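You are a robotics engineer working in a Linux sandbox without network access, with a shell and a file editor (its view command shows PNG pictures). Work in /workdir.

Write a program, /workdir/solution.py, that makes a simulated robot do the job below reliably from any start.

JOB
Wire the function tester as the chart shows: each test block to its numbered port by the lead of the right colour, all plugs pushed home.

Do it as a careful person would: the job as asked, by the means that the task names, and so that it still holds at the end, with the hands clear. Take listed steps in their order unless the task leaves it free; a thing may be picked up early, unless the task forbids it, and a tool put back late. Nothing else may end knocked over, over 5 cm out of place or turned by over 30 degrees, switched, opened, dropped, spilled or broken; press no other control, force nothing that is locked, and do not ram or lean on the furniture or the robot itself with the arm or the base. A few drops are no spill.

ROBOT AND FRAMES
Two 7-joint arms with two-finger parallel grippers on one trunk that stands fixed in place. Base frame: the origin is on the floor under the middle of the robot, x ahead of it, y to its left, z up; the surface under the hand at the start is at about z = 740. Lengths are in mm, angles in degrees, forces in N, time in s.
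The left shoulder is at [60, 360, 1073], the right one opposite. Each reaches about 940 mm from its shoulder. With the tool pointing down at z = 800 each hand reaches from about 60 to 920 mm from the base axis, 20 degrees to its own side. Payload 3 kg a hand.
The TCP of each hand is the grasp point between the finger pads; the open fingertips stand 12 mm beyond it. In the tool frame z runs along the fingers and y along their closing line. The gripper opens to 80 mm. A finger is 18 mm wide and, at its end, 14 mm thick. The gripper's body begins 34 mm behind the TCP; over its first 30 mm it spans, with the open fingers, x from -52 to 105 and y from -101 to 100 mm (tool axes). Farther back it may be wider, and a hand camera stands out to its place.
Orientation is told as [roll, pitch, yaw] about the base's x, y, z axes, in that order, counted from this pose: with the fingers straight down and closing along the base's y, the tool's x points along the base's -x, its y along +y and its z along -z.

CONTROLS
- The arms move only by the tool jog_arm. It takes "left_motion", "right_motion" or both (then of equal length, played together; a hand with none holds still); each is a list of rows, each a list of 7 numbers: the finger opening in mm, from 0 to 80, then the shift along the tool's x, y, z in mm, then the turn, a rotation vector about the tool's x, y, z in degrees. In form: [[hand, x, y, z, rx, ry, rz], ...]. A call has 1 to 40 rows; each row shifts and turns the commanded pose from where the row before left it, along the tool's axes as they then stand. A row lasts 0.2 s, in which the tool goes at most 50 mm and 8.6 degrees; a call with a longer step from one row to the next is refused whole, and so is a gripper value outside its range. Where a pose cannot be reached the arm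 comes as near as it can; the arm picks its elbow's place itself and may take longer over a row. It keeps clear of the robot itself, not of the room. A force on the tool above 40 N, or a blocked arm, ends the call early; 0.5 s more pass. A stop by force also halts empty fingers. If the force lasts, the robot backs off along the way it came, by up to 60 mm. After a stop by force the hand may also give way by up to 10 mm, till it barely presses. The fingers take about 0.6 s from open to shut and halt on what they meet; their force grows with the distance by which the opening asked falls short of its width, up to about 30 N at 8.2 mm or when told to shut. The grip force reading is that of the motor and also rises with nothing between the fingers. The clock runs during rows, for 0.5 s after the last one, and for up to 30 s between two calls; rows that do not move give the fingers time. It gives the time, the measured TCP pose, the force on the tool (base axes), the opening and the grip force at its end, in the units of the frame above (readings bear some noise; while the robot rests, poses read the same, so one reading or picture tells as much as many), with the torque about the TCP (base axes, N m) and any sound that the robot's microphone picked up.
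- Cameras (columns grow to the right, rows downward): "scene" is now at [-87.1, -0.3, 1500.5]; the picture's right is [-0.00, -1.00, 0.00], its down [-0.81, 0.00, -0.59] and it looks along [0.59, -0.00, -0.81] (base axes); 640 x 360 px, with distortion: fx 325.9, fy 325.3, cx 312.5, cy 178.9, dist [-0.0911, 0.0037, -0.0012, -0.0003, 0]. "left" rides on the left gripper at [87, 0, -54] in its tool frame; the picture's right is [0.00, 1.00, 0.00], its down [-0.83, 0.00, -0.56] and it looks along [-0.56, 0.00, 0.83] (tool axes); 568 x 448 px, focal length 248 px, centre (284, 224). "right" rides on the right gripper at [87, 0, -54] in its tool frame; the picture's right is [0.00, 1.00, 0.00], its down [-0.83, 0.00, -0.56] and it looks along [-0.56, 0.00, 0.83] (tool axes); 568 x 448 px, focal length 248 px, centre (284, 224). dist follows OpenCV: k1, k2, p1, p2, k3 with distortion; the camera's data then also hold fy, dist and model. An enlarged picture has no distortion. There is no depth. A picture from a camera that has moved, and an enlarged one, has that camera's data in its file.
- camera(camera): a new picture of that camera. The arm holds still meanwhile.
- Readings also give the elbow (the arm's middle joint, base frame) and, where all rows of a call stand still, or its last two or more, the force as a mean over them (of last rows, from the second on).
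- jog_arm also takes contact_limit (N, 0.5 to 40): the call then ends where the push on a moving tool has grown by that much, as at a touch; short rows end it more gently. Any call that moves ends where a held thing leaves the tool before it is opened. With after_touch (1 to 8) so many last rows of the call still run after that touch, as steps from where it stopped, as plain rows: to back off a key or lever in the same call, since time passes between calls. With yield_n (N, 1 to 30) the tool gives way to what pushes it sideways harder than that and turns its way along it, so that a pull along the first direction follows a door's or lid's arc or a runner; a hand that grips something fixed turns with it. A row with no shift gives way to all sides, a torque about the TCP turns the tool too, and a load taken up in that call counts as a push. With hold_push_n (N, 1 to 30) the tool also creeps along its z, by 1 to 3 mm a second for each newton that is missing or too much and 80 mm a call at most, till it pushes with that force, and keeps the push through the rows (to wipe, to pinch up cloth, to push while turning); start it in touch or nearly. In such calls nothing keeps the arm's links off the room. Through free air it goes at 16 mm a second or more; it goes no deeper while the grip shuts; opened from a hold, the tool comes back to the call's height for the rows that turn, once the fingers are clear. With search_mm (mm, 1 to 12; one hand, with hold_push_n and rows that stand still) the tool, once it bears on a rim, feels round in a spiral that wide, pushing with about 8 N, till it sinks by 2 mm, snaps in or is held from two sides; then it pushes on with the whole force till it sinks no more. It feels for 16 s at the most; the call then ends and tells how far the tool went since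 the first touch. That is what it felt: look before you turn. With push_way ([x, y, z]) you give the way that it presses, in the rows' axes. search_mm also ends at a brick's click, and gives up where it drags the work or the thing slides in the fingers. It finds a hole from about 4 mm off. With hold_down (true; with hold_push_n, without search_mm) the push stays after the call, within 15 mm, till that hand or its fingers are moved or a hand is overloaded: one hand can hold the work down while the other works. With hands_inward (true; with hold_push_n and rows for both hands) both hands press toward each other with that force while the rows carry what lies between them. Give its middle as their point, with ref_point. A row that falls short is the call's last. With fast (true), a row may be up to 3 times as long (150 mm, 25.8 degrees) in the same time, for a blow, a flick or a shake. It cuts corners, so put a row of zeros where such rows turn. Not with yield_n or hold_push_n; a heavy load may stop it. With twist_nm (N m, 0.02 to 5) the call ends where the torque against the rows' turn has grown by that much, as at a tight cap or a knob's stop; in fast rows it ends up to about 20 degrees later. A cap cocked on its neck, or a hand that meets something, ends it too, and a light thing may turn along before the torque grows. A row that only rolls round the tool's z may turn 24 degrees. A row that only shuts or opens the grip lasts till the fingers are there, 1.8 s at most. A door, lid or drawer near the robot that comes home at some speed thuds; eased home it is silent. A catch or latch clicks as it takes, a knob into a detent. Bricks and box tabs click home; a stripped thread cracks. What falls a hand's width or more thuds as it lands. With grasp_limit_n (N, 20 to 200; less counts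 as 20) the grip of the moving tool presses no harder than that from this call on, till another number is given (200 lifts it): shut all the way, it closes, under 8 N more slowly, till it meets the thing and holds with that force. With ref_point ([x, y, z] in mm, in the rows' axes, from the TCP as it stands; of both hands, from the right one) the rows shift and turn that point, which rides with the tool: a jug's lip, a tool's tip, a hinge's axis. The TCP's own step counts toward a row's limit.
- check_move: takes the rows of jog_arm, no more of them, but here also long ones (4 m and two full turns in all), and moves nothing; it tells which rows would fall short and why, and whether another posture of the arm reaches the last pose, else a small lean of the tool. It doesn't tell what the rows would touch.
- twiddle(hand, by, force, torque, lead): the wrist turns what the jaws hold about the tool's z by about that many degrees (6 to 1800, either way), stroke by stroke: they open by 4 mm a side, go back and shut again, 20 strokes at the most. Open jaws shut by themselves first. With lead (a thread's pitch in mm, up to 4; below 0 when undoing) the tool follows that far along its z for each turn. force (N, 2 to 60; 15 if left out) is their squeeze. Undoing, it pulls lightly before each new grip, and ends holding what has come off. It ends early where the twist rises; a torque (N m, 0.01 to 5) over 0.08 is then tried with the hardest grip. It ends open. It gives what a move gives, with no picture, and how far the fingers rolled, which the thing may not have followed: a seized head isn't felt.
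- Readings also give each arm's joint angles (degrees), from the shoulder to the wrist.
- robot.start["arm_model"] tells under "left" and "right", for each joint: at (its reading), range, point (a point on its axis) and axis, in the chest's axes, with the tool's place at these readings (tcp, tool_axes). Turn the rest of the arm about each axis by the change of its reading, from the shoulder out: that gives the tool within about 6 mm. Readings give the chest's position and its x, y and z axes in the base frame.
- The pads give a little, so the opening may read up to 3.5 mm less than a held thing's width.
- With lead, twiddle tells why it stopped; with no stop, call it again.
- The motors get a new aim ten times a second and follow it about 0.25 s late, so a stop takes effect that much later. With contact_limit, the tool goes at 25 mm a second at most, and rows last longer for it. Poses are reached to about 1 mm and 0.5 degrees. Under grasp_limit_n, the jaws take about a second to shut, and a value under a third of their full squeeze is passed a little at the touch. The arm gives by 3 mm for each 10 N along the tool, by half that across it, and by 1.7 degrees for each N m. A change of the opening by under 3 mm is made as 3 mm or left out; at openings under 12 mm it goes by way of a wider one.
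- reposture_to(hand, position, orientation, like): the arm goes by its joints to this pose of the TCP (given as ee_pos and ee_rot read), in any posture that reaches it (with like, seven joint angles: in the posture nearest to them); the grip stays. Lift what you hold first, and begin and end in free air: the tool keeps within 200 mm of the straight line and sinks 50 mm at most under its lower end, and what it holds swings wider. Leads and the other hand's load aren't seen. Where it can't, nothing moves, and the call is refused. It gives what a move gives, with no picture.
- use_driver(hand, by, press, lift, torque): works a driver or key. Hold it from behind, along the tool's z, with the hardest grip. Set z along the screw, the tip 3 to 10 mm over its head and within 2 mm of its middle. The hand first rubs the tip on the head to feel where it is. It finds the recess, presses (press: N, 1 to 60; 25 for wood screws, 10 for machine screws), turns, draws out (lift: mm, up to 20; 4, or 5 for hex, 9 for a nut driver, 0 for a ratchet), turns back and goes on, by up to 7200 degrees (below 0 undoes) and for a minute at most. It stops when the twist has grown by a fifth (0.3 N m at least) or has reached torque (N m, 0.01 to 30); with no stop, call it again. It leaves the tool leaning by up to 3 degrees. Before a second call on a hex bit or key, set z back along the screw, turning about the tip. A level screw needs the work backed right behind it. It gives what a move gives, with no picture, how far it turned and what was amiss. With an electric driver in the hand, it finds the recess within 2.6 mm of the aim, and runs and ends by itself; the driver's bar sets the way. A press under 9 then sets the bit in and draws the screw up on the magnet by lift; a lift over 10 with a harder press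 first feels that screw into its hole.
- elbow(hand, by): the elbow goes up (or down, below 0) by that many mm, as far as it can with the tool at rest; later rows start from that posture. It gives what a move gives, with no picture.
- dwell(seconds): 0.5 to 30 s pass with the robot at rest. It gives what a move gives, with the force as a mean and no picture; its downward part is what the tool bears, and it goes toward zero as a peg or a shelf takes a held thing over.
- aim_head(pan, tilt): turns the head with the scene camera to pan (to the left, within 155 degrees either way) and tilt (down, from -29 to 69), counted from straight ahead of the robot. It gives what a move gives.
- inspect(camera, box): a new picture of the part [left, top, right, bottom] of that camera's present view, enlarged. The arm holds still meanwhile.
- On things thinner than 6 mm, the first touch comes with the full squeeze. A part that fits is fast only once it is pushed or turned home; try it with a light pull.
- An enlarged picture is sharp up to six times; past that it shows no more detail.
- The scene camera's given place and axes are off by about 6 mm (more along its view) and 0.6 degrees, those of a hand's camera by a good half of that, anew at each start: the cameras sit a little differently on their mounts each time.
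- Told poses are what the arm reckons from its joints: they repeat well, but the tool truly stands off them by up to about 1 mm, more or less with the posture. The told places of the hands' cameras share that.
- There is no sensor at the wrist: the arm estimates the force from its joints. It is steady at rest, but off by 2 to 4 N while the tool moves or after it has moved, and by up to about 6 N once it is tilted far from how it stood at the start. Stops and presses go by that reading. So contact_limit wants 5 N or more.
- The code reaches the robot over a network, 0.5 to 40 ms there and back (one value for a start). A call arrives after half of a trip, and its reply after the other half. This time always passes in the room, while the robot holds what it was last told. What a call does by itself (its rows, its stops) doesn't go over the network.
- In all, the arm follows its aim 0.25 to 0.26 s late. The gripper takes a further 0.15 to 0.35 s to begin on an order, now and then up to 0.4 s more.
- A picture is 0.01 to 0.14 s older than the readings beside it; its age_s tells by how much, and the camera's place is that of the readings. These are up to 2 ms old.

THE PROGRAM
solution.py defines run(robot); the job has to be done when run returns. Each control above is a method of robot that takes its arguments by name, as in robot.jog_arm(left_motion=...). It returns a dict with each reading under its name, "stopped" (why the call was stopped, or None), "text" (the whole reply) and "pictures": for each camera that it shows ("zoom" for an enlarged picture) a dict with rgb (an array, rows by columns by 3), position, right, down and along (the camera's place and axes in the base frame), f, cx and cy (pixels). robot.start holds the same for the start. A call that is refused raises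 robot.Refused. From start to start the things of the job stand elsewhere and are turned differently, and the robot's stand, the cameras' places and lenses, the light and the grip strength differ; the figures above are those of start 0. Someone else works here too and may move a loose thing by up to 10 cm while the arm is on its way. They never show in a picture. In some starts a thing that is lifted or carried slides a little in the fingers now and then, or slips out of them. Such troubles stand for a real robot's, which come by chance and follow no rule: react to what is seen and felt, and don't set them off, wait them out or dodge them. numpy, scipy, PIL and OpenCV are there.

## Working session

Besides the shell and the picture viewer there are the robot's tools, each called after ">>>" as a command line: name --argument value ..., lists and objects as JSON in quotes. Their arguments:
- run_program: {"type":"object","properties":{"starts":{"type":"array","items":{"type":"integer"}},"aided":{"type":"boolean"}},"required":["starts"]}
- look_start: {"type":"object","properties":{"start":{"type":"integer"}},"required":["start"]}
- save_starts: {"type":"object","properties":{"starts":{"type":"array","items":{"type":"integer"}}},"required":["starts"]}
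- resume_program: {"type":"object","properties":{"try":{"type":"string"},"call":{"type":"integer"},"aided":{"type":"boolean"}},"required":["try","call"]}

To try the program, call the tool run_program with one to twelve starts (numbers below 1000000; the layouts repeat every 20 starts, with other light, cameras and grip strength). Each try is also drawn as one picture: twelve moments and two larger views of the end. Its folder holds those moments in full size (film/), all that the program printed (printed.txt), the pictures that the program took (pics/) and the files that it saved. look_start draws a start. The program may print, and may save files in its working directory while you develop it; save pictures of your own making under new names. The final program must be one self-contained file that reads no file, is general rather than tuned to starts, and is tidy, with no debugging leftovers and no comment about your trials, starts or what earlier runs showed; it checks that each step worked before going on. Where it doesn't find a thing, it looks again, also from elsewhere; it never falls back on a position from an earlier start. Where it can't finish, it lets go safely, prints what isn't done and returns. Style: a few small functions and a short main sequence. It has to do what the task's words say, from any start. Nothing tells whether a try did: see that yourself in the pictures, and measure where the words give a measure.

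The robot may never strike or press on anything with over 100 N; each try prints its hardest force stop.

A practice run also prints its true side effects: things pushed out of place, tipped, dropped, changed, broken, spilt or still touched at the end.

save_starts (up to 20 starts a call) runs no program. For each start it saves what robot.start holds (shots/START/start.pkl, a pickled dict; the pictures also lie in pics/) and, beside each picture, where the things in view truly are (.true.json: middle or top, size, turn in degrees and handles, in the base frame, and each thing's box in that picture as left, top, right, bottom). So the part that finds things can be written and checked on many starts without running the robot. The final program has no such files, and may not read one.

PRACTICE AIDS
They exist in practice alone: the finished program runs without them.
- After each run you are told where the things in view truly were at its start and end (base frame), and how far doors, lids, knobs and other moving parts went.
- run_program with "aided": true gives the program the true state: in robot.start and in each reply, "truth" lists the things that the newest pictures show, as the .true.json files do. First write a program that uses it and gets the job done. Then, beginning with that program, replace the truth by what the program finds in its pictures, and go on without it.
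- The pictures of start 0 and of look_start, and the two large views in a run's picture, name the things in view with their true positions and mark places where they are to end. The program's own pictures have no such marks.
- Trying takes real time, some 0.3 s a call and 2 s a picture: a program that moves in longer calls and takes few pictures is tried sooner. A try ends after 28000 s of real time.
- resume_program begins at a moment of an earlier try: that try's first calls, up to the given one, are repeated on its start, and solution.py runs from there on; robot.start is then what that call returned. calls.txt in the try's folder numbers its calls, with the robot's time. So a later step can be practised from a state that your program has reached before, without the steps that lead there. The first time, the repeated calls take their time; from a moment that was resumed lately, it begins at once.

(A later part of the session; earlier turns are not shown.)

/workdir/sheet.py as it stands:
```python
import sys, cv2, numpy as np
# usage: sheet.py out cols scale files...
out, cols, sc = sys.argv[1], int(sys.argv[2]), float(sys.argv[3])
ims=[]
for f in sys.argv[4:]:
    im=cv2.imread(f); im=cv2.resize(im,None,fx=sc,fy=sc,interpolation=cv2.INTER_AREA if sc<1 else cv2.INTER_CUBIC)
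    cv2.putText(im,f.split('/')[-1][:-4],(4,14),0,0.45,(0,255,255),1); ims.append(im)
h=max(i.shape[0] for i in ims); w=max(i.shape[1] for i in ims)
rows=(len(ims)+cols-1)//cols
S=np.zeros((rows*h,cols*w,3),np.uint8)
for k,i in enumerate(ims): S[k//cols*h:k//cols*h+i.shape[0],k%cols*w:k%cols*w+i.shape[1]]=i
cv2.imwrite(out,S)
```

```bash
cd /workdir && cat src/20_pictures.py src/60_map.py src/65_held.py
```

```text
# ---------------------------------------------------------------- pictures

class Picture:
    """A picture with its camera's pose, put right by the error of the camera's mount."""

    def __init__(self, data, error):
        axes = np.column_stack([data['right'], data['down'], data['along']])
        self.data, self.rgb = data, data['rgb']
        self.position = data['position'] + axes @ error[:3]
        self.axes = axes @ Rotation.from_rotvec(error[3:], degrees=True).as_matrix()

    def project(self, points):
        seen = (np.asarray(points) - self.position) @ self.axes
        x, y = np.moveaxis(seen[..., :2] / np.maximum(seen[..., 2:], 1.0), -1, 0)
        if 'dist' in self.data:
            r2 = np.minimum(x * x + y * y, 2.0)
            k = 1 + self.data['dist'][0] * r2 + self.data['dist'][1] * r2 * r2
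            x, y = k * x, k * y
        f = self.data['f']
        return np.stack([self.data['cx'] + f * x, self.data['cy'] + self.data.get('fy', f) * y], -1)

    def sample(self, points):
        """The colours at a grid of points, and which of the points are in view."""
        pixels = (self.project(points) - 0.5).astype(np.float32)
        inside = ((pixels >= 0) & (pixels <= np.array(self.rgb.shape[1::-1]) - 1)).all(-1)
        return cv2.remap(self.rgb, pixels, None, cv2.INTER_LINEAR).astype(np.float32), inside


class Sheet:
    """A rectangle in space, as a grid with one point every `step` mm."""

    def __init__(self, middle, right, down, size, step):
        self.axes, self.step = np.array([right, down]), step
        self.origin = middle - np.array(size) / 2 @ self.axes
        self.points = self.place(np.stack(np.meshgrid(*[np.arange(int(s / step)) for s in size]), -1))

    def place(self, pixels):
        return self.origin + np.asarray(pixels) * self.step @ self.axes

    def pixel(self, points):
        return (np.asarray(points) - self.origin) @ self.axes.T / self.step


def plan_sheet(middle, heading, size):
    """A level sheet with 1 mm pixels, seen from above with that heading at the top."""
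    return Sheet(middle, unit(heading - 90), -unit(heading), size, 1.0)


class Camera:
    def __init__(self, robot, name):
        self.robot, self.name, self.error = robot, name, np.zeros(6)
        self.whole = None

    def look(self):
        self.whole = Picture(self.robot.camera(camera=self.name)['pictures'][self.name], self.error)
        return self.whole

    def zoom(self, points):
        """An enlarged picture of those points; the camera has not moved since look()."""
        pixels = self.whole.project(np.reshape(points, (-1, 3)))
        full = np.array(self.whole.rgb.shape[1::-1])
        low, high = pixels.min(0) - 4, pixels.max(0) + 4
        size = full * np.clip(((high - low) / full).max(), 1 / 6, 1)
        corner = np.clip((low + high - size) / 2, 0, full - size)
        box = [int(v) for v in (*corner, *(corner + size))]
        return Picture(self.robot.inspect(camera=self.name, box=box)['pictures']['zoom'], self.error)

    def scan(self, sheet, tiles):
        """The sheet's colours, put together from so many enlarged pictures side by side."""
        parts = np.array_split(sheet.points, tiles, axis=1)
        return np.hstack([self.zoom(part[::4, ::4]).sample(part)[0] for part in parts])


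def colour_labels(rgb, grey):
    """For each pixel the index of its lead colour, or -1; `grey` is the colour of the ground."""
    hue, saturation, value = cv2.split(cv2.cvtColor((rgb / grey).astype(np.float32), cv2.COLOR_RGB2HSV))
    labels = np.full(hue.shape, -1)
    for index, middle in enumerate(HUES.values()):
        chroma = saturation * value * (abs(wrap(hue - middle)) < 23)
        labels[(saturation > 0.25) & (chroma > 0.2) & (chroma > 0.4 * cv2.dilate(chroma, np.ones((5, 5))))] = index
    return labels


def dark_dots(rgb, step):
    """Pixels and contrasts of the socket-sized dark dots that lie on light ground."""
    grey = cv2.GaussianBlur(rgb.mean(-1), (0, 0), 0.8 / step)
    ring = np.zeros((2 * round(6.5 / step) + 1,) * 2, np.uint8)
    cv2.circle(ring, (len(ring) // 2,) * 2, len(ring) // 2, 1)
    ground = cv2.erode(grey, ring)
    contrast = (ground - grey) / (ground + 10)
    peaks = (contrast > 0.3) & (contrast == ndimage.maximum_filter(contrast, len(ring)))
    half, dots = len(ring) // 2, []
    for v, u in np.argwhere(peaks[half:-half, half:-half]) + half:
        patch = grey[v - half:v + half + 1, u - half:u + half + 1]
        dark = np.clip(ground[v, u] - 0.3 * (ground[v, u] - grey[v, u]) - patch, 0, None)
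        dv, du = ndimage.center_of_mass(dark * ndimage.binary_fill_holes(ring))
        dots.append([u - half + du, v - half + dv, contrast[v, u]])
    return np.reshape(dots, (-1, 3))


# ---------------------------------------------------------------- what lies on the table

@dataclass
class Plug:
    """A plug lying on the table: the middle of its body and the heading of its pin."""
    point: np.ndarray
    heading: float


class Map:
    """The leads on a level sheet with 1 mm pixels, as seen from `eye`."""

    def __init__(self, sheet, rgb, valid, eye, wall):
        self.sheet, self.rgb, self.valid, self.eye = sheet, rgb, valid, eye
        rgb = cv2.GaussianBlur(rgb, (0, 0), 0.7) + 1
        small = cv2.resize(rgb, None, fx=0.25, fy=0.25, interpolation=cv2.INTER_AREA)
        ground = cv2.resize(cv2.medianBlur(np.uint8(small.clip(1, 255)), 17), rgb.shape[1::-1])
        in_front = wall.gap(sheet.points) > 3
        self.labels = colour_labels(rgb, np.median(rgb[valid & in_front], axis=0))
        light, warmth = (rgb / ground).min(-1) - 1, (rgb / ground) @ [1, 0, -1]
        white = (light > 0.2) & (light > 0.3 * cv2.dilate(light, np.ones((5, 5))))
        shaded = ndimage.binary_dilation(white, iterations=7) & ~ndimage.binary_dilation(self.labels >= 0, iterations=5)
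        self.labels[(self.labels < 0) & (white | shaded & (warmth > 0.065)) & in_front] = COLOURS.index('white')
        self.labels[~valid] = -1
        for index in range(len(COLOURS)):
            parts, _ = ndimage.label(self.labels == index)
            self.labels[(parts > 0) & (np.bincount(parts.ravel())[parts] < 40)] = -1

    def pixel(self, points):
        """Where the points show on the sheet."""
        rays = points - self.eye
        return self.sheet.pixel(self.eye + rays * (self.sheet.origin[2] - self.eye[2]) / rays[..., 2:])

    def at(self, image, points):
        u, v = np.moveaxis(self.pixel(points), -1, 0)
        return ndimage.map_coordinates(image, [v, u], order=1, mode='nearest')

    def own(self, colour):
        return self.labels == COLOURS.index(colour)

    def evidence(self, colour):
        """1 where the lead shows, -1 on the bare table, and between them where it may be covered."""
        return np.float32(np.where(self.own(colour), 1, np.where((self.labels < 0) & self.valid, -1, -0.1)))

    def clearances(self, colour, courses=()):
        """Three pictures of distances: to any other lead, also where it runs hidden; to their plugs; and to this lead."""
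        others = [np.uint8(self.own(other)) for other in COLOURS if other != colour]
        plugs = [cv2.morphologyEx(mask, cv2.MORPH_OPEN, cv2.getStructuringElement(cv2.MORPH_ELLIPSE, (11, 11))) for mask in others]
        cv2.polylines(others[0], [np.int32(self.pixel(course)) for course in courses], False, 1)
        return [cv2.distanceTransform(np.uint8(sum(masks) == 0), cv2.DIST_L2, 5).clip(0, 500)
                for masks in (others, plugs, [self.own(colour)])]

    def likeness(self, evidence, point, heading):
        """How well the outline of a plug with its boot covers the lead's colour (1 at best)."""
        ahead, aside = unit(heading), unit(heading + 90)
        body = [point + a * BODY / 2 * ahead + b * THICK / 2 * aside + c * THICK / 2 * UP
                for a in (-1, 1) for b in (-1, 1) for c in (-1, 1)]
        boot = [point - a * ahead + b * w * aside for a, w in ((BODY / 2, 4), (BODY / 2 + BOOT + 8, 2)) for b in (-1, 1)]
        middle = np.round(self.pixel(point))
        outline = np.zeros((81, 81), np.uint8)
        for corners in (body, boot):
            pixels = np.int32(16 * (self.pixel(np.array(corners)) - middle + 40))
            cv2.fillConvexPoly(outline, cv2.convexHull(pixels), 255, cv2.LINE_AA, 4)
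        return (cv2.getRectSubPix(evidence, (81, 81), tuple(middle)) * outline).sum() / outline.sum()

    def plugs(self, colour):
        """The plugs of that colour, the clearest first."""
        evidence = self.evidence(colour)
        density = cv2.GaussianBlur(np.float32(self.own(colour)), (0, 0), 6)
        fits = []
        for peak in np.argwhere((density > 0.45) & (density == ndimage.maximum_filter(density, 15))):
            below = self.sheet.place(peak[::-1])
            start = self.eye + (below - self.eye) * (TABLE + THICK / 2 - self.eye[2]) / (below[2] - self.eye[2])

            def misfit(x):
                return -self.likeness(evidence, start + [x[0], x[1], 0], x[2])
            x = descend(misfit, min(([0.0, 0.0, heading] for heading in range(0, 360, 10)), key=misfit), [2, 2, 8], 0.001)
            fits.append((misfit(x), Plug(start + [*x[:2], 0], wrap(x[2]))))
        found = []
        for misfit, plug in sorted(fits, key=lambda fit: fit[0]):
            if misfit < -0.25 and all(apart(plug.point, other.point) > THICK for other in found):
                found.append(plug)
        return found

    def trace(self, colour, point):
        """Follow a cord from that point to its far end, also under other leads; its course as points 5 mm apart."""
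        off = cv2.distanceTransform(np.uint8(~self.own(colour)), cv2.DIST_L2, 5)
        covered = cv2.dilate(self.evidence(colour), np.ones((7, 7))) > -1
        nodes = 2 * np.argwhere((off < np.where(covered, 40, 6))[::2, ::2])[:, ::-1]
        toll = 1 / (cv2.GaussianBlur(np.float32(self.own(colour)), (0, 0), 2)[nodes[:, 1], nodes[:, 0]] + 0.1)
        a, b = KDTree(nodes).query_pairs(3, output_type='ndarray').T
        graph = coo_matrix((apart(nodes[a], nodes[b]) * (toll[a] + toll[b]), (a, b)), (len(nodes),) * 2)
        far, before = csgraph.dijkstra(graph, False, apart(nodes, self.pixel(point)).argmin(), True)
        path = [np.where(np.isfinite(far) & (toll < 2), far, 0).argmax()]
        while before[path[-1]] >= 0:
            path.append(before[path[-1]])
        course = ndimage.uniform_filter1d(self.sheet.place(nodes[path[::-1]]), 5, axis=0, mode='nearest')
        run = np.cumsum([0, *apart(course[1:], course[:-1])])
        return np.column_stack([np.interp(np.arange(0, run[-1] + 1, 5), run, axis) for axis in course.T])

    def lying_on(self, course):
        """The colours that show along that course."""
        return {colour for colour in COLOURS if self.at(np.float32(self.own(colour)), course).max() > 0.9}

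    def empty(self, sockets):
        """The numbers of the sockets whose holes show."""
        dots = dark_dots(self.rgb, self.sheet.step)
        return {number for number, pixel in enumerate(self.pixel(sockets)) if (apart(dots, [*pixel, 0]) < 5).any()}

    def cord_near(self, colour, point, heading, eye):
        """Where the cord is that showed at that point from `eye`: off to that heading or, if raised, nearer the eye."""
        aside, up = (grid.ravel() for grid in np.meshgrid(np.arange(-16, 16.1, 0.5), np.arange(0, 31, 2)))
        point = at_height(point, CORD / 2)
        places = point + np.outer(aside, unit(heading)) + np.outer(up, (eye - point) / (eye - point)[2])
        strength = self.at(cv2.GaussianBlur(self.evidence(colour), (0, 0), 2), places) - 0.008 * abs(aside) - 0.005 * up
        if strength.max() < -0.2:
            raise Failed(f'the {colour} cord is no longer there')
        return places[strength.argmax()]


def table_top(rgb):
    """Which pixels of a plan view show the table: as far from its middle as its grey prevails."""
    smooth = cv2.blur(rgb, (3, 3)) + 1.0
    tint = smooth / smooth.sum(-1, keepdims=True)
    height, width = rgb.shape[:2]
    rows, columns = slice(height // 3, 2 * height // 3), slice(width // 3, 2 * width // 3)
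    grey = np.median(smooth[rows, columns], (0, 1))
    vote = ((np.linalg.norm(tint - grey / grey.sum(), axis=-1) < 0.035) & (smooth.sum(-1) > 0.4 * grey.sum())) - 0.5
    down, across = np.cumsum(vote[:, columns].mean(1)), np.cumsum(vote[rows].mean(0))
    top = np.zeros((height, width), bool)
    top[:down.argmax() - 4, across.argmin() + 5:across.argmax() - 4] = True
    return top


def survey(head, hands, wall):
    """The map of the table in front of the wall, from the head; the hands are parked."""
    eye = head.look().position
    sheet = plan_sheet(at_height(wall.middle - 136 * wall.inward, CORD / 2), wall.heading, (1280, 408))
    rgb = head.scan(sheet, 3)
    valid = table_top(rgb)
    rays = (sheet.points - eye) / np.linalg.norm(sheet.points - eye, axis=-1, keepdims=True)
    for hand in hands:
        for along in (-90, -30, 30):
            valid &= np.linalg.norm(np.cross(rays, hand.shoulder + [0, along * hand.sign, 0] - eye), axis=-1) > 72
    return Map(sheet, rgb, valid, eye, wall)


# ---------------------------------------------------------------- the plug in the hand

@lru_cache
def plug_parts(roll):
    """Points on the body, boot, cord and pin of a plug that points along x, and whether each has the lead's colour."""
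    def rod(*rings):
        return np.array([[along, *(radius * unit(turn)[:2])] for along, radius in rings for turn in range(0, 360, 30)])

    half = np.array([BODY, THICK - 0.6, THICK - 0.6]) / 2
    body = np.vstack([corner * (half - cut) for corner in product((-1, 1), repeat=3) for cut in 1.6 * (1 - np.eye(3))])
    return [(Rotation.from_euler('x', roll, degrees=True).apply(body), 255), (rod((-half[0], 4.6), (-half[0] - BOOT, 2.9)), 255),
            (rod((-half[0], 2.3), (-70, 2.3)), 255), (rod((half[0], 2.5), (half[0] + PIN - 1, 2.5)), 0)]


def held_evidence(picture, pose):
    """1 where the picture shows the tint of the plug in a hand with that pose, -1 where it does not.

    The tint is counted from the table's, so that even a white plug in the hand's shadow has one.
    """
    tint = cv2.GaussianBlur(np.float32(picture.rgb), (0, 0), 1.3) / np.median(picture.rgb[:120], (0, 1))
    tint -= tint.mean(-1, keepdims=True)
    u, v = picture.project(pose.point + 5 * unit(pose.heading) - 3 * UP).astype(int)
    own = np.median(tint[v - 25:v + 25, u - 25:u + 25], (0, 1))
    share = tint @ own / (own @ own + 1e-6)
    evidence = np.float32(np.where(share < 3, np.clip(3 * (share - 0.52), -1, 1), -1))
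    evidence[int(picture.project(pose.point - 26 * unit(pose.heading) - 8 * UP)[1]):] = 0
    return evidence


def fit_held(picture, pose, roll):
    """Where the root of the held plug's pin is in the tool frame, and the lean of the hand that makes the plug level."""
    evidence, frame = held_evidence(picture, pose), np.array([unit(pose.heading), unit(pose.heading + 90), UP])

    def misfit(x):
        outline, pitch = np.zeros(evidence.shape, np.uint8), Rotation.from_euler('y', -x[3], degrees=True)
        for points, shade in plug_parts(roll):
            pixels = picture.project(pose.point + (x[:3] + pitch.apply(points)) @ frame) - 0.5
            cv2.fillConvexPoly(outline, cv2.convexHull(np.int32(16 * pixels)), shade, cv2.LINE_AA, 4)
        return -np.vdot(np.float32(outline), evidence) / 255

    ahead, _, up, pitch = min((descend(misfit, [5, 0, -8, pitch], [3, 1.5, 3, 10], 3) for pitch in (-25, 0, 20)), key=misfit)
    cos, sin, _ = unit(pitch)
    return [ahead + BODY / 2 * cos, 0, up + BODY / 2 * sin] @ frame @ pose.axes, pose.lean - pitch
```

```bash
cd /workdir && cat x_dev.py sm.py ed.py mkd.sh mk.sh ms.sh stp.sh; cat src/50_calibrate.py
```

```text
# ======== development hooks
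import pickle, time, builtins
np.set_printoptions(precision=1, suppress=True, linewidth=220)
LOG = open('log.txt', 'w')
def log(*a): builtins.print(*a, file=LOG, flush=True)
def print(*a): log('>>>', *a); builtins.print(*a) if 'ot done' in a[0] or 'All' in a[0] else None
def save(name, rgb): cv2.imwrite(name + '.jpg', np.uint8(np.clip(rgb, 0, 255))[:, :, ::-1], [1, 92])
S = dict(n=0, calls=0)
_jog = Hand.jog
def held(hand, r):
    ps = [t for t in r.get('truth', []) if t['name'].endswith(' plug') and np.linalg.norm(np.array(t['centre']) - hand.pose.point) < 30]
    if not ps or hand.opening > 0: return ''
    t = min(ps, key=lambda t: np.linalg.norm(np.array(t['centre']) - hand.pose.point)); d = np.array(t['centre']) - hand.pose.point
    return f"HELD {t['name'][0]} {d @ unit(hand.pose.heading):.1f} {d @ unit(hand.pose.heading + 90):.1f} {d[2]:.1f} t{t['tilt']}"
def jog(self, rows, **o):
    r = _jog(self, rows, **o)
    extra = [l for l in r['text'].split('\n') if any(k in l for k in ('heard', 'first touch', 'search', 'felt'))]
    log(f"   {r['clock']:.0f}s", self.side[0], len(rows), {k: v for k, v in o.items() if k != 'push_way'} or '', self.pose.point - [0, 0, TABLE], round(self.pose.heading), round(self.pose.lean), 'w', self.width, 'F', self.force, self.joints.astype(int), (r['stopped'] or '').replace('the force on the tool ', '')[:60], *extra, held(self, r))
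    return r
Hand.jog = jog
_reaches = Hand.reaches
def reaches(self, *poses):
    rows = [row for row, _ in self.route(poses, 150.0, 30.0)]
    ok = _reaches(self, *poses)
    if not ok: log('  unreach', self.side, poses[1].point, round(poses[1].heading), poses[1].lean, poses[-1].point, round(poses[-1].heading), self.robot.check_move(**{f'{self.side}_motion': rows})['text'][:260])
    return ok
Hand.reaches = reaches
_init = Map.__init__
def init(self, sheet, rgb, valid, eye, wall):
    _init(self, sheet, rgb, valid, eye, wall)
    if rgb.shape[1] < 200:
        pal = np.array([[255,40,40],[255,230,0],[0,200,0],[40,90,255],[255,255,255],[70,70,70]])
        save(f"h{S['n']:02d}", cv2.resize(np.hstack([rgb, np.float32(pal[self.labels])]), None, fx=2, fy=2))
Map.__init__ = init
_next = next_step
def next_step(bench, table, hands):
    S['n'] += 1; t = time.time(); im = np.uint8(table.rgb).copy()
    pickle.dump(dict(rgb=im.copy(), valid=np.packbits(table.valid), eye=table.eye, sockets=bench.wall.sockets, seated=set(bench.seated), origin=table.sheet.origin), open(f"m{S['n']:02d}.pkl", 'wb'))
    step = _next(bench, table, hands)
    if not step: save(f"m{S['n']:02d}", im); log('NOSTEP', S['n']); return
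    S['c'] = step.end.colour
    P = lambda p: tuple(int(v) for v in table.sheet.pixel(p))
    for pose, c in ((step.pose, (255, 0, 255)), (step.goal, (0, 255, 255))):
        w = (step.opening / 2 + 14) * pose.axes[:, 1]
        cv2.line(im, P(pose.point - w), P(pose.point + w), c, 2); cv2.line(im, P(pose.point), P(pose.point + 15 * unit(pose.heading)), c, 1)
    cv2.putText(im, f"{S['n']} {step.action.__name__} {step.end.colour}", (90, 370), 0, 0.9, (255, 255, 0), 2)
    save(f"m{S['n']:02d}", im)
    log(f"STEP {S['n']}", step.action.__name__, step.end.colour, step.end.socket, step.hand.side, 'cost', round(step.cost), 'open', step.opening, step.pose.point - [0, 0, TABLE], round(step.pose.heading), step.pose.lean, '->', step.goal.point - [0, 0, TABLE], round(step.goal.heading), 'gap', round(bench.wall.gap(step.pose.point)), f'{time.time() - t:.1f}s')
    return step
_survey = survey
def survey(head, hands, wall):
    t = _survey(head, hands, wall); save('end', t.rgb)
    tr = head.robot.camera(camera='scene').get('truth', []) if 'truth' in head.robot.start else []
    g = {int(apart(wall.sockets, p['centre']).argmin()): round(float(wall.gap(np.array(p['centre']))), 1) for p in tr if p['name'].endswith(' plug') and abs(p['centre'][2] - 780) < 3 and wall.gap(np.array(p['centre'])) < 25}
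    log('  empty', sorted(t.empty(wall.sockets)), 'GAPS', dict(sorted(g.items()))); return t
_fit = fit_held
def fit_held(picture, pose, roll):
    root, level = _fit(picture, pose, roll); w = pose.axes @ root; pitch = pose.lean - level; c, s, _ = unit(pitch)
    S['f'] = S.get('f', 0) + 1; im = picture.rgb.copy(); cv2.circle(im, tuple(int(v) for v in picture.project(pose.point + w)), 4, (255, 0, 255), -1)
    save(f"f{S['n']:02d}_{S['f']:02d}", im)
    log(f"  FIT {S['c'][0]} {w @ unit(pose.heading) - 13.5 * c:.1f} {w[2] - 13.5 * s:.1f} t{90 + pitch:.1f} roll {roll}"); return root, level
_pa = press_again
def press_again(bench, hand, socket):
    log('PRESS', socket); _pa(bench, hand, socket)
import sys,re
# one line per run: steps with their troubles
for d in sys.argv[1:]:
    out=[]
    for s in open(f'/workdir/runs/{d}/log.txt').read().split('\nSTEP ')[1:]:
        s=s.split('\nPRESS')[0]
        h=s.split('\n')[0].split(); t=f"{h[0]}:{h[1][0].upper()}{h[2][0]}{h[3]}{h[4][0]}"
        n=s.count("{'contact_limit': 23}")
        if h[1]=='plug_in' and re.search(r'19\.9\]',s.split('\n')[0]): t+='s'
        if n>1: t+=f'x{n}'
        if 'pop' in s: t+='*POP'
        if 'thud' in s: t+='*THUD'
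        if 'passed its limit' in s: t+='*40N'
        m=re.search(r'>>> Trying otherwise: (.*)',s)
        if m:
            w=m.group(1); t+='!'+('stop' if 'did not get' in w else 'hold' if 'not hold' in w else 'held' if 'held back' in w else 'askew' if 'askew' in w else 'snap' if 'snap' in w else 'gone' if 'no longer' in w else 'rest' if 'came to rest' in w else 'free' if 'lie free' in w else w)
        out.append(t)
    print(d,' '.join(out)); print()
def edit(name, *pairs):
    p=f'/workdir/src/{name}.py' if name[0].isdigit() else f'/workdir/{name}'; s=open(p).read()
    for a,b in pairs:
        assert s.count(a)==1,(name,a,s.count(a))
        s=s.replace(a,b)
    open(p,'w').write(s)
def swap(name, start, stop, new):
    p=f'/workdir/src/{name}.py'; s=open(p).read(); a=s.index(start); b=s.index(stop,a+1) if stop else len(s)
    open(p,'w').write(s[:a]+new+s[b:])
#!/bin/bash
cd /workdir; cat src/*.py x_dev.py $1 > solution.py; python3 -c "import ast;ast.parse(open('solution.py').read())"
#!/bin/bash
# mk.sh [main file]: build solution.py from the parts
cd /workdir; cat src/[1-8]*.py ${1:-src/90_main.py} > solution.py; python3 -c "import ast;ast.parse(open('solution.py').read())"
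#!/bin/bash
# ms.sh rundir first last [scale cols]
cd /workdir; f=""; for i in $(seq -w $(printf %02d $2) $(printf %02d $3)); do [ -f runs/$1/m$i.jpg ] && f="$f runs/$1/m$i.jpg"; done; [ $3 -ge 90 ] && f="$f runs/$1/end.jpg"; python3 sheet.py tmp/a.png ${5:-3} ${4:-0.5} $f
#!/bin/bash
# stp.sh rundir steps...
d=$1; shift; for n in "$@"; do awk -v n=$n '/^STEP/{p=($2==n)} p' /workdir/runs/$d/log.txt | sed -e 's/{.contact_limit.: \([0-9]*\)}/c\1/' -e "s/  */ /g" -e 's/stopped in row/stop/' | cut -c1-${W:-210}; done
# ---------------------------------------------------------------- calibration

def socket_pictures(hand, wall, blocks, ports):
    """Pictures of the sockets on the hand's side: straight on first, then with the hand turned."""
    tester = wall.sockets[ports].mean(0)
    outer = wall.sockets[[s for s in blocks if (wall.sockets[s, 1] - tester[1]) * hand.sign > 0] or ports].mean(0)
    views = [(outer, 120, 0, 190, 180, 0), ((outer + tester) / 2, 120, 0, 190, 180, 0), (tester, 120, 0, 190, 180, 0),
             (tester, 170, 0, 140, 180, -20), (tester, 110, 110, 190, 90, 0), (tester, 60, 0, 200, 0, 20)]
    pictures = []
    for aim, gap, aside, height, heading, lean in views:
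        lens = at_height(aim - gap * wall.inward - aside * hand.sign * wall.right, height)
        if hand.move(hand.viewpoint(lens, heading * hand.sign, lean)):
            pictures.append((hand.camera, hand.camera.look().data))
    hand.park()
    return pictures


def sightings(camera, data, wall, tolerance):
    """Where the picture shows the sockets, as (camera, picture data, socket, pixel)."""
    picture = Picture(data, camera.error)
    found = []
    for socket, place in enumerate(wall.sockets):
        sheet = wall.sheet(place, (2 * tolerance + 16,) * 2, 0.4)
        rgb, inside = picture.sample(sheet.points)
        dots = dark_dots(rgb, sheet.step) if inside.mean() > 0.9 else []
        if len(dots):
            lowest = dots[dots[:, 1].argmax(), :2]
            found.append((camera, data, socket, picture.project(sheet.place(lowest))))
    return found


def adjust(wall, cameras, seen):
    """Fit a straight, level row of sockets and the errors of the cameras' mounts to the sightings."""
    spread = np.array([[6.0] * 3 + [0.6] * 3 if camera.name == 'scene' else [3.0] * 3 + [0.35] * 3 for camera in cameras])

    def unpack(x):
        shift, slant, rise, along = *x[spread.size:spread.size + 3], x[spread.size + 3:]
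        across = (wall.sockets - wall.middle) @ wall.right + along
        middle = at_height(wall.middle + shift * wall.inward, SOCKET_HEIGHT + rise)
        return x[:spread.size].reshape(-1, 6) * spread, middle + np.outer(across, unit(wall.heading - 90 + slant))

    def misfit(x):
        errors, sockets = unpack(x)
        misses = [x[:spread.size], [x[spread.size + 2] / 0.7], x[spread.size:] / 30]
        for camera, data, socket, pixel in seen:
            picture = Picture(data, errors[cameras.index(camera)])
            miss = (picture.project(sockets[socket]) - pixel) * np.linalg.norm(sockets[socket] - picture.position) / data['f']
            misses.append(miss / 0.6 / (1 + miss @ miss / 4) ** 0.4)
        return np.concatenate(misses)

    errors, sockets = unpack(least_squares(misfit, np.zeros(spread.size + 3 + len(wall.sockets))).x)
    for camera, error in zip(cameras, errors):
        camera.error = error
    return Wall(sockets)


def calibrate(head, hands, wall, blocks, ports):
    """The wall as all three cameras see it together; their mounts are put right on the way."""
    cameras = [head] + [hand.camera for hand in hands]
    from_head = [(head, head.whole.data, socket, head.whole.project(place)) for socket, place in enumerate(wall.sockets)]
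    pictures = [socket_pictures(hand, wall, blocks, ports) for hand in hands]
    for count, tolerance in ((3, 22), (None, 8), (None, 3)):
        seen = [s for own in pictures for view in own[:count] for s in sightings(*view, wall, tolerance)]
        wall = adjust(wall, cameras, from_head + seen)
    if min(sum(s[0] is hand.camera for s in seen) for hand in hands) < len(wall.sockets):
        raise Failed('the hands do not see the sockets')
    return wall
```

```bash
cd /workdir && python3 sm.py 019_start300 019_start303 019_start304 019_start311 019_start312 019_start319; ./ms.sh 019_start300 17 28 0.5 3
```

```text
019_start300 1:Lr4r 2:Lg5r 3:Lg8r 4:Lr0l 5:Ry3r 6:Ly3r 7:Ly2l 8:Pg8l 9:Lw9r 10:Pg5ls 11:Lr4r 12:Lr4l 13:Py3rs 14:Py2l 15:Lw9r 16:Pb6ls 17:Pb1r 18:Pr4l 19:Pr0ls!rest 20:Pr0ls*POP 21:Rr4l 22:Lr4l*POP*40N 23:Lr0l!rest 24:Pb1l 25:Pr0l!rest 26:Pr0l!rest 27:Lr0l 28:Pw9lx4 29:Lw7r 30:Pw7rs!rest 31:Pw7rs!rest 32:Lw7r 33:Pw7l 34:Pr0l 35:Lr4l!held 36:Lr4l!held 37:Lr4l!rest 38:Lr4l!hold 39:Lr4l 40:Lr4l 41:Lr4l!held 42:Lr4l!gone 43:Lr4l!gone 44:Rr4l 45:Lr4l!hold 46:Lr4l!held 47:Lr4l!hold 48:Lr4l!hold 49:Lr4l!held 50:Lr4l*POP*40N 51:Rr4l!held 52:Lr4l!hold 53:Rr4l!held 54:Lr4l 55:Lr4l!hold 56:Lr4l 57:Lr4l*40N 58:Lr0l 59:Lr4l!rest 60:Lr4l 61:Lr4l!rest 62:Lr4l!rest

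019_start303 1:Ly2l 2:Rr0l 3:Lr0l 4:Rr4r!held 5:Lr4l 6:Py3rs 7:Py2r 8:Pg5ls!rest 9:Pg8l 10:Lb6r 11:Pg5ls 12:Pr4l 13:Pr0ls 14:Lb6l 15:Lw7l 16:Pw7r 17:Pw9r 18:Lb6r 19:Rb6r!held 20:Rb6r 21:Pb6lsx6!snap 22:Pb6rx6!snap 23:Pb1ls 24:Lb6r!rest 25:Pb6ls

019_start304 1:Ly3r 2:Lr0l 3:Lw9r 4:Lw7r 5:Lr4l 6:Ly2r 7:Pw7ls 8:Pw9r 9:Lr4r 10:Pr4rx3 11:Lg5r 12:Lr0r!rest 13:Rr0r 14:Rr0r 15:Rr0r 16:Rr0r 17:Rr0r 18:Rr0r 19:Rr0r 20:Rr0r 21:Rr0r 22:Rr0r 23:Rr0r 24:Rr0r 25:Rr0r 26:Lr0r!held 27:Pr0l 28:Rg5l 29:Rg5l 30:Rg5l 31:Lg5l 32:Py3l 33:Py2l 34:Pb1l 35:Pb6r 36:Pg5ls 37:Pg8r

019_start311 1:Lb6r 2:Lw9r 3:Ly3l 4:Rr4l 5:Lr4l 6:Pr4rs 7:Pr0l 8:Py3ls 9:Ly2l!hold 10:Ly2l!hold 11:Py2ls*POP 12:Pw7ls!rest 13:Pw9r 14:Pw7ls 15:Pg5rs 16:Pg8r 17:Pb6rs 18:Lb1r 19:Pb1l 20:Ly3l!hold 23:Ly3l!rest 24:Ly3l!held 28:Ly3l!hold 29:Ly3l*POP!held 30:Ly2l!hold 31:Ry3l!held 32:Ry3l 33:Ly3r 34:Ly2r 35:Py3r 36:Py2ls

019_start312 1:Lg5l 2:Ly3r 3:Ly2l 4:Lr4l 5:Py2l 6:Py3l 7:Pg5l 8:Pg8rs 9:Pw7ls*POP*THUD!held 10:Ly2l!hold 11:Ly2l!hold 12:Ly2l!hold 13:Ly2l!hold 14:Ly2l!hold 15:Ly2l!hold 16:Pw7ls 17:Ry2l 18:Ry2l 19:Ry2l 20:Ry2l 21:Ry2l 22:Ry2l*POP 23:Ly2l 24:Pw9r 25:Py2l 26:Py3rs 27:Pr4rx2 28:Pr0l 29:Pb6rx6 30:Pb1ls

019_start319 1:Lr0l 2:Lr4r 3:Ry2l 4:Ly2l 5:Ly3l 6:Ly3r!rest 7:Ly3r 8:Ly3r 9:Py3ls 10:Lg5l 11:Py2l 12:Pr4r 13:Rr0l 14:Lr0l 15:Lr0l 16:Lg5l 17:Lr0r 18:Rr0r 19:Rr0l 20:Lr0r 21:Pr0ls 22:Pg5ls 23:Pg8r 24:Pw7ls!rest 25:Pw7ls!rest 26:Lw7l 27:Pw7rs!rest 28:Pw7rs!rest 29:Pb6r!free 30:Pb6r!free 31:Lb6l 32:Lw7r 33:Pw7lx6!snap 34:Pw7r 35:Lw9r*40N 36:Rw9r 37:Pw9rs 38:Pb6l 39:Lb1r 40:Lb1r 41:Pb1l
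```

View /workdir/tmp/a.png

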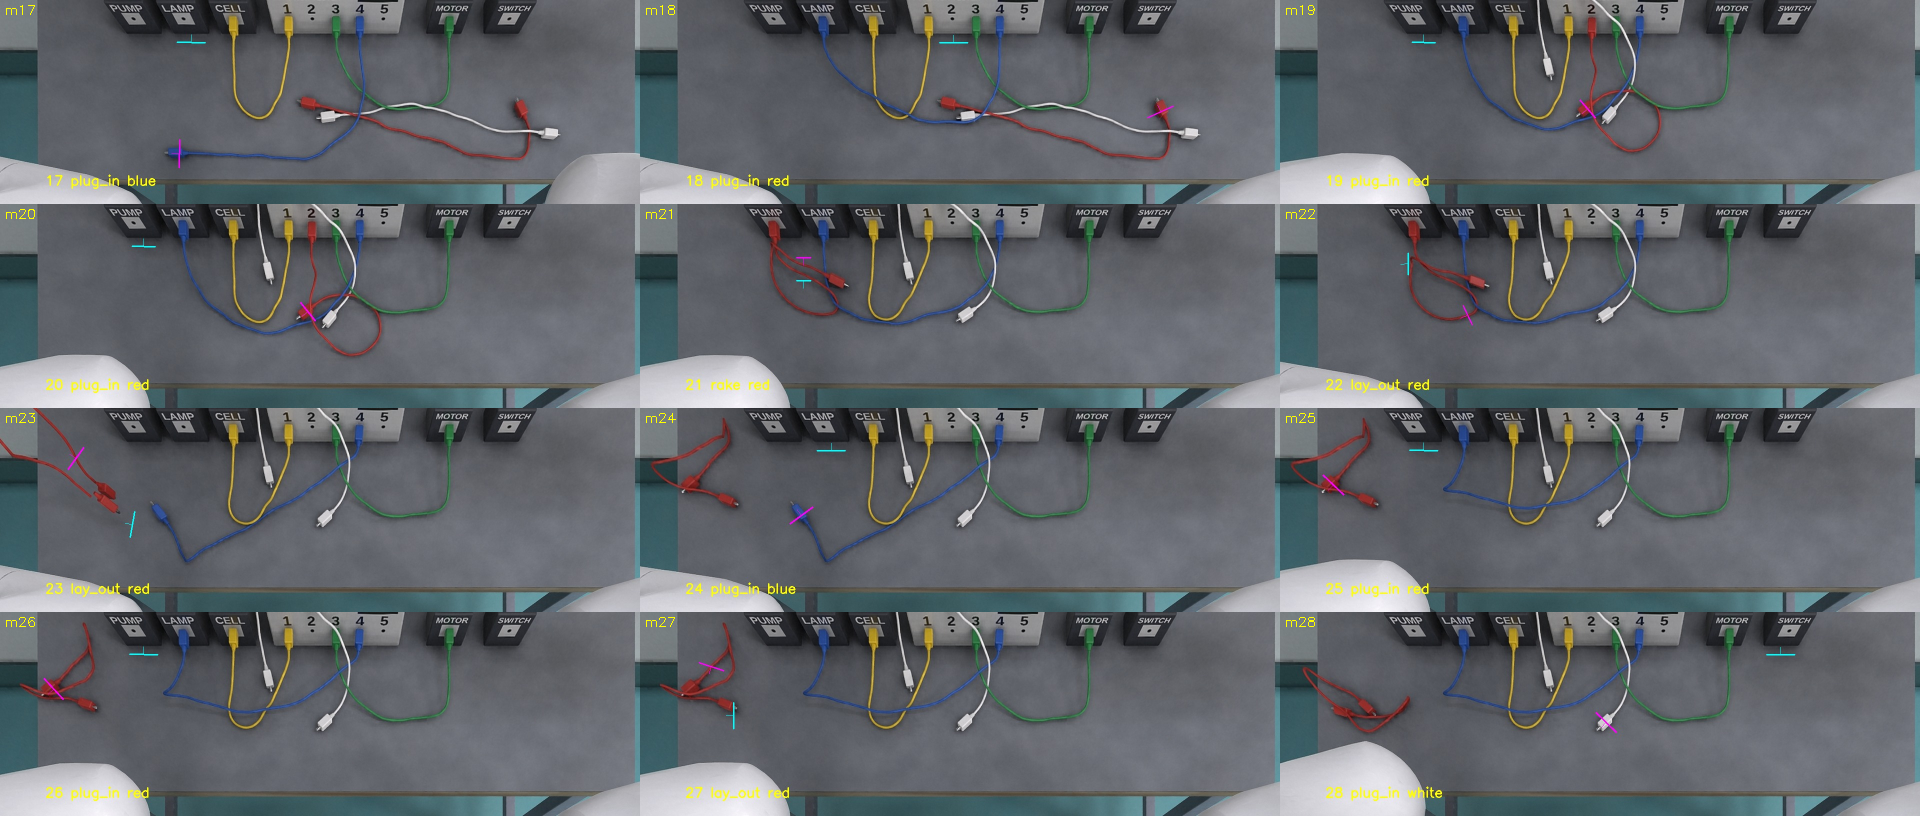

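```bash
cd /workdir && W=190 ./stp.sh 019_start300 18 19 20 22
```

```text
STEP 18 plug_in red 4 left cost 188 open 28 [ 366.1 -348.3 15.4] 24 15.0 -> [504.1 65.6 48. ] 0 gap 156 0.6s
 740s l 18 [ 366.1 -155.7 184.4] 58 12 w 28.4 F [-0.7 -0.2 1.1] [ 67 22 -6 110 -9 54 -54] 
 742s l 7 [ 363.1 -348.3 87.6] 24 15 w 28.4 F [-2.6 -0.1 1.1] [ 70 60 0 60 -16 61 -77] 
 744s l 1 c7 [ 364.8 -348.7 65.8] 25 15 w 28.4 F [-0.8 -0.9 2.6] [ 70 62 0 59 -16 59 -77] 
 746s l 1 c7 [ 363.7 -348.4 28.1] 25 15 w 28.4 F [-1.1 0.6 0.9] [ 70 66 -1 57 -16 58 -75] 
 746s l 1 c7 [ 365.6 -349.1 28.7] 25 15 w 28.4 F [-1.3 0. 0.5] [ 70 67 -1 55 -16 59 -76] 
 747s l 1 c7 [ 363.2 -348.7 27.2] 25 15 w 28.4 F [-1.2 0.2 1.6] [ 70 67 -1 57 -16 58 -75] 
 749s l 8 c7 [ 364.6 -349.5 15.5] 25 15 w 28.4 F [-1.1 0.3 2.4] [ 70 69 0 55 -16 58 -76] 
 751s l 3 [ 364.6 -348.5 15.3] 25 15 w 14.5 F [-1.2 0.3 2.3] [ 70 68 0 55 -16 57 -76] HELD r 5.0 0.4 -7.3 t90
 754s l 2 c7 [ 364. -349.4 90.1] 25 15 w 14.5 F [ 0.9 -0.5 1.3] [ 70 60 0 59 -17 62 -76] HELD r 5.5 0.1 -7.1 t90
 772s l 11 c7 [432.9 64.8 89.6] 0 15 w 14.5 F [-0.1 -2.1 0. ] [ 46 14 -11 146 -39 9 -105] HELD r 6.1 -0.8 -7.6 t90
 FIT r 4.4 -7.5 t89.3 roll 0
 775s l 2 c7 [480.9 66.4 48.1] 0 16 w 14.5 F [-0.7 -0.6 2.1] [ 46 25 -14 138 -37 4 -108] HELD r 6.1 -0.4 -7.1 t91
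 776s l 1 c7 [480.8 64.7 47.4] 0 15 w 14.5 F [-0.2 -0.4 1.6] [ 45 26 -12 138 -37 4 -109] HELD r 6.2 -0.7 -7.4 t90
 776s l 1 c7 [481.6 65.7 47.7] 1 16 w 14.5 F [-0.3 -0.7 1.9] [ 46 26 -14 138 -37 4 -108] HELD r 6.4 -0.8 -7.7 t91
 780s l 20 c23 [499.5 66. 47. ] 0 15 w 14.5 F [-5.1 -1.2 0.6] [ 41 27 -10 135 -35 6 -112] stop 16 (left hand): changed by as much as was ask heard: snap HELD r 5.5 -1.0 -7.0 t91
 782s l 3 [499.5 66. 47. ] 0 15 w 28.4 F [-0.1 -1. 1.3] [ 41 27 -10 135 -36 6 -111] 
 783s l 2 [500.8 66.2 73.1] 0 16 w 28.4 F [-2.3 -1.3 0.1] [ 39 22 -8 136 -34 8 -113] 
 784s l 3 [500.8 66.2 73.1] 0 16 w 79.5 F [-2.4 -1.4 0.3] [ 39 22 -8 136 -34 8 -113] 
 786s l 4 [500. 67. 149.4] 0 16 w 79.5 F [-1.1 -1. 0.5] [ 33 10 0 139 -27 18 -122] 
 790s l 18 [405.3 436. 284.1] 141 3 w 79.8 F [-0.8 -0.9 1.5] [ 5 -31 -16 155 -13 58 -40] 
 792s l 5 [378.9 539.5 321. ] 180 0 w 79.8 F [-1. -0.5 0.7] [ -8 -33 -19 150 -11 62 -19] 
 empty [0, 7, 9] GAPS {1: 12.5, 2: 12.7, 3: 13.0, 4: 16.1, 5: 13.2, 6: 13.3, 8: 13.7}
STEP 19 plug_in red 0 left cost 326 open 18 [371.2 77.5 19.9] 131 15.0 -> [503.3 405.7 48. ] 0 gap 150 0.4s
 797s l 15 [370.7 77.4 87.6] 130 15 w 18.0 F [-0.6 0.6 1.6] [ 27 13 14 141 -8 40 0] 
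 798s l 1 c7 [371.5 77.5 65.6] 126 15 w 18.0 F [-1.9 -0.7 2.1] [ 27 16 14 141 -11 37 -1] 
 800s l 1 c7 [369.9 77.8 32.3] 126 15 w 18.0 F [-1.1 -1. 0.3] [ 28 22 12 140 -14 33 0] 
 801s l 1 c7 [371.1 78. 33.6] 126 15 w 18.0 F [-1.1 -1.2 -0.3] [ 28 22 12 140 -14 33 0] 
 802s l 1 c7 [371. 76.6 32.6] 126 15 w 18.0 F [-0.9 -0.5 0.4] [ 28 22 12 140 -14 33 0] 
 803s l 9 c7 [371.2 76.7 28.9] 126 15 w 18.0 F [-1.9 -0.2 2.6] [ 29 22 12 140 -14 32 0] stop 5 (left hand): changed by as much as was aske 
 804s l 3 [371.2 76.7 28.8] 126 15 w 27.8 F [-1.7 -0.4 1.5] [ 29 22 12 140 -14 32 0] 
 805s l 2 [370.9 76.6 54.1] 126 15 w 27.8 F [-1.3 -0.3 1.3] [ 28 18 13 141 -12 35 0] 
 807s l 3 [371.1 76.6 54.2] 126 15 w 79.5 F [-1.3 -0.3 1.5] [ 28 18 13 141 -12 35 0] 
 809s l 5 [371. 76.8 149.5] 126 15 w 79.5 F [-1.8 -0.9 1.4] [ 26 4 16 141 -5 49 -6] 
>>> Trying otherwise: the left hand came to rest on something.
 812s l 13 [378.3 539.8 320.1] 180 0 w 79.5 F [-0.5 -1.4 0.7] [-11 -33 -17 151 -10 61 -20] 
 empty [0, 7, 9] GAPS {1: 12.5, 2: 12.7, 3: 13.0, 4: 16.1, 5: 13.2, 6: 13.3, 8: 13.7}
STEP 20 plug_in red 0 left cost 924 open 18 [373.5 77.4 19.9] 129 15.0 -> [503.3 405.7 48. ] 0 gap 148 0.7s
 817s l 15 [373.5 78.2 88.3] 129 15 w 18.3 F [0.6 0.1 1.4] [ 25 13 16 141 -9 40 -1] 
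 818s l 1 c7 [373.1 77.2 65.1] 125 15 w 18.3 F [ 0.1 -0.6 0.8] [ 26 17 15 141 -13 37 -1] 
 820s l 1 c7 [371.9 77.7 32.7] 125 15 w 18.3 F [0.4 0.7 0.6] [ 27 22 13 140 -16 33 0] 
 823s l 9 c7 [374. 77.5 21.7] 125 15 w 19.1 F [2. 1.1 2.9] [ 27 24 13 139 -17 32 0] stop 9 (left hand): changed by as much as was aske 
 825s l 3 [372.8 78.4 22.4] 125 15 w 14.8 F [1.1 1.4 5.7] [ 27 24 13 139 -17 32 0] HELD r 3.7 0.8 -14.4 t90
 828s l 2 c7 [373.6 77.4 89.2] 125 15 w 14.5 F [ 1.1 -0.2 -1.3] [ 25 13 17 141 -11 40 -3] HELD r 3.6 0.6 -14.2 t90
 831s l 16 c7 [383. 122.8 89.7] 107 15 w 14.5 F [ 5.2 -3.5 -2.7] [ 22 9 15 147 -19 36 -18] stop 3 (left hand): changed by as much as was aske HELD r 3.4 0.0 -13.7 t90
 832s l 14 c7 [383. 139.4 89.8] 101 15 w 14.5 F [0.8 0.4 0.4] [ 20 8 14 149 -21 35 -23] stop 2 (left hand): changed by as much as was aske heard: pop HELD r 3.7 0.3 -13.8 t90
 843s l 13 c7 [428.9 405.1 90.2] 0 15 w 14.5 F [-0.5 -1.9 2.1] [ -16 8 -7 159 -77 -7 -124] HELD r 4.1 -1.1 -13.2 t93
 FIT r 3.1 -12.2 t90.0 roll 0
 847s l 2 c7 [482.2 405.3 52.1] 0 15 w 14.5 F [ 0.4 -1.5 -0.3] [ 3 22 -23 146 -78 -13 -117] HELD r 3.8 -1.3 -13.1 t93
 850s l 20 c23 [503.7 406.3 51.5] 0 15 w 14.2 F [ 1. -0.2 0.1] [ -18 22 0 144 -75 -5 -123] stop 15 (left hand): changed by as much as was ask heard: snap HELD r 4.3 -1.3 -12.5 t94
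 852s l 3 [503.7 406.3 51.5] 0 15 w 28.4 F [-0.1 -0.7 1.9] [ -19 22 0 144 -75 -5 -123] 
 854s l 2 [502.7 405.3 77.3] 0 15 w 28.4 F [ 0.1 -2.4 -1. ] [ -32 17 14 149 -61 0 -137] 
 855s l 3 [502.6 405.3 77.3] 0 15 w 80.0 F [ 0.2 -2.4 -1. ] [ -32 17 14 149 -61 0 -137] 
 857s l 4 [502.9 405.8 149.3] 0 15 w 80.0 F [-1.2 -1. -2. ] [ -96 2 89 157 -5 7 -182] 
 861s l 18 [406.8 510.7 283. ] 141 3 w 80.0 F [ 0.2 -0.9 0.9] [-145 42 126 149 -38 67 -31] 
 863s l 5 [381.1 540.6 320.4] 180 0 w 80.0 F [-1.2 -1.5 2.7] [-147 54 126 147 -42 76 6] 
 empty [4, 7, 9] GAPS {0: 12.3, 1: 12.5, 2: 12.7, 3: 13.0, 5: 13.2, 6: 13.3, 8: 13.7}
STEP 22 lay_out red 4 left cost 153 open 14 [366.2 317.6 13. ] 115 0 -> [468.2 436.8 16. ] 90 gap 154 1.7s
 893s l 11 [364.3 319.1 89.5] 115 0 w 13.9 F [-0.4 -0.4 2.7] [ 47 -5 -45 171 -18 13 -44] 
 894s l 1 c7 [366.7 317.6 64.9] 115 0 w 13.9 F [-3.3 -0.8 1.9] [ 51 4 -37 170 21 6 -72] 
 897s l 1 c7 [366. 317.6 26.3] 115 0 w 13.9 F [-1.1 -2. 1.5] [ 31 15 -8 163 59 2 -101] 
 899s l 9 c7 [365.9 318.2 12.4] 115 0 w 13.9 F [-1.5 -2.5 2.9] [ 24 19 -1 160 71 0 -112] stop 9 (left hand): changed by as much as was aske 
 901s l 3 [365.9 318.2 12.6] 115 0 w 2.6 F [-0.2 -1.9 1.6] [ 24 19 -1 160 71 0 -112] 
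 904s l 2 c7 [366.4 316.8 89.9] 115 0 w 2.6 F [-0.9 -0.4 0.1] [ 54 -6 -52 171 -20 13 -43] 
 910s l 4 c7 [469. 377.4 126.1] 90 1 w 2.6 F [-1.1 -1.9 1.2] [ 66 2 -68 154 3 24 -94] 
 913s l 4 c7 [469.5 408.7 67. ] 90 0 w 2.6 F [-1.6 -0.7 1.7] [ 44 18 -42 150 39 19 -125] stop 3 (left hand): passed its limit at 40 N (the 
 915s l 3 [469.5 408.6 67. ] 90 0 w 23.8 F [-1.7 -0.3 1.7] [ 44 18 -42 150 39 19 -125] 
 916s l 2 [468.5 408.2 91.5] 90 0 w 23.8 F [-1. -1.8 0.5] [ 50 13 -51 152 29 21 -117] 
 918s l 3 [468.6 408.4 91.5] 90 0 w 79.8 F [-1.4 -1. 1.1] [ 50 13 -51 152 29 21 -117] 
 919s l 3 [468.9 408.5 150.5] 90 0 w 79.8 F [-1.9 -0.4 -1.3] [ 59 -8 -69 153 -15 30 -85] 
 922s l 12 [380.5 540.3 320.2] 180 0 w 79.8 F [-3. -2.2 -0.7] [ 10 -39 -36 150 -24 65 -8] heard: pop, pop 
 empty [0, 1, 4, 7, 9] GAPS {2: 12.7, 3: 13.0, 5: 13.2, 6: 14.3, 8: 13.7}
```

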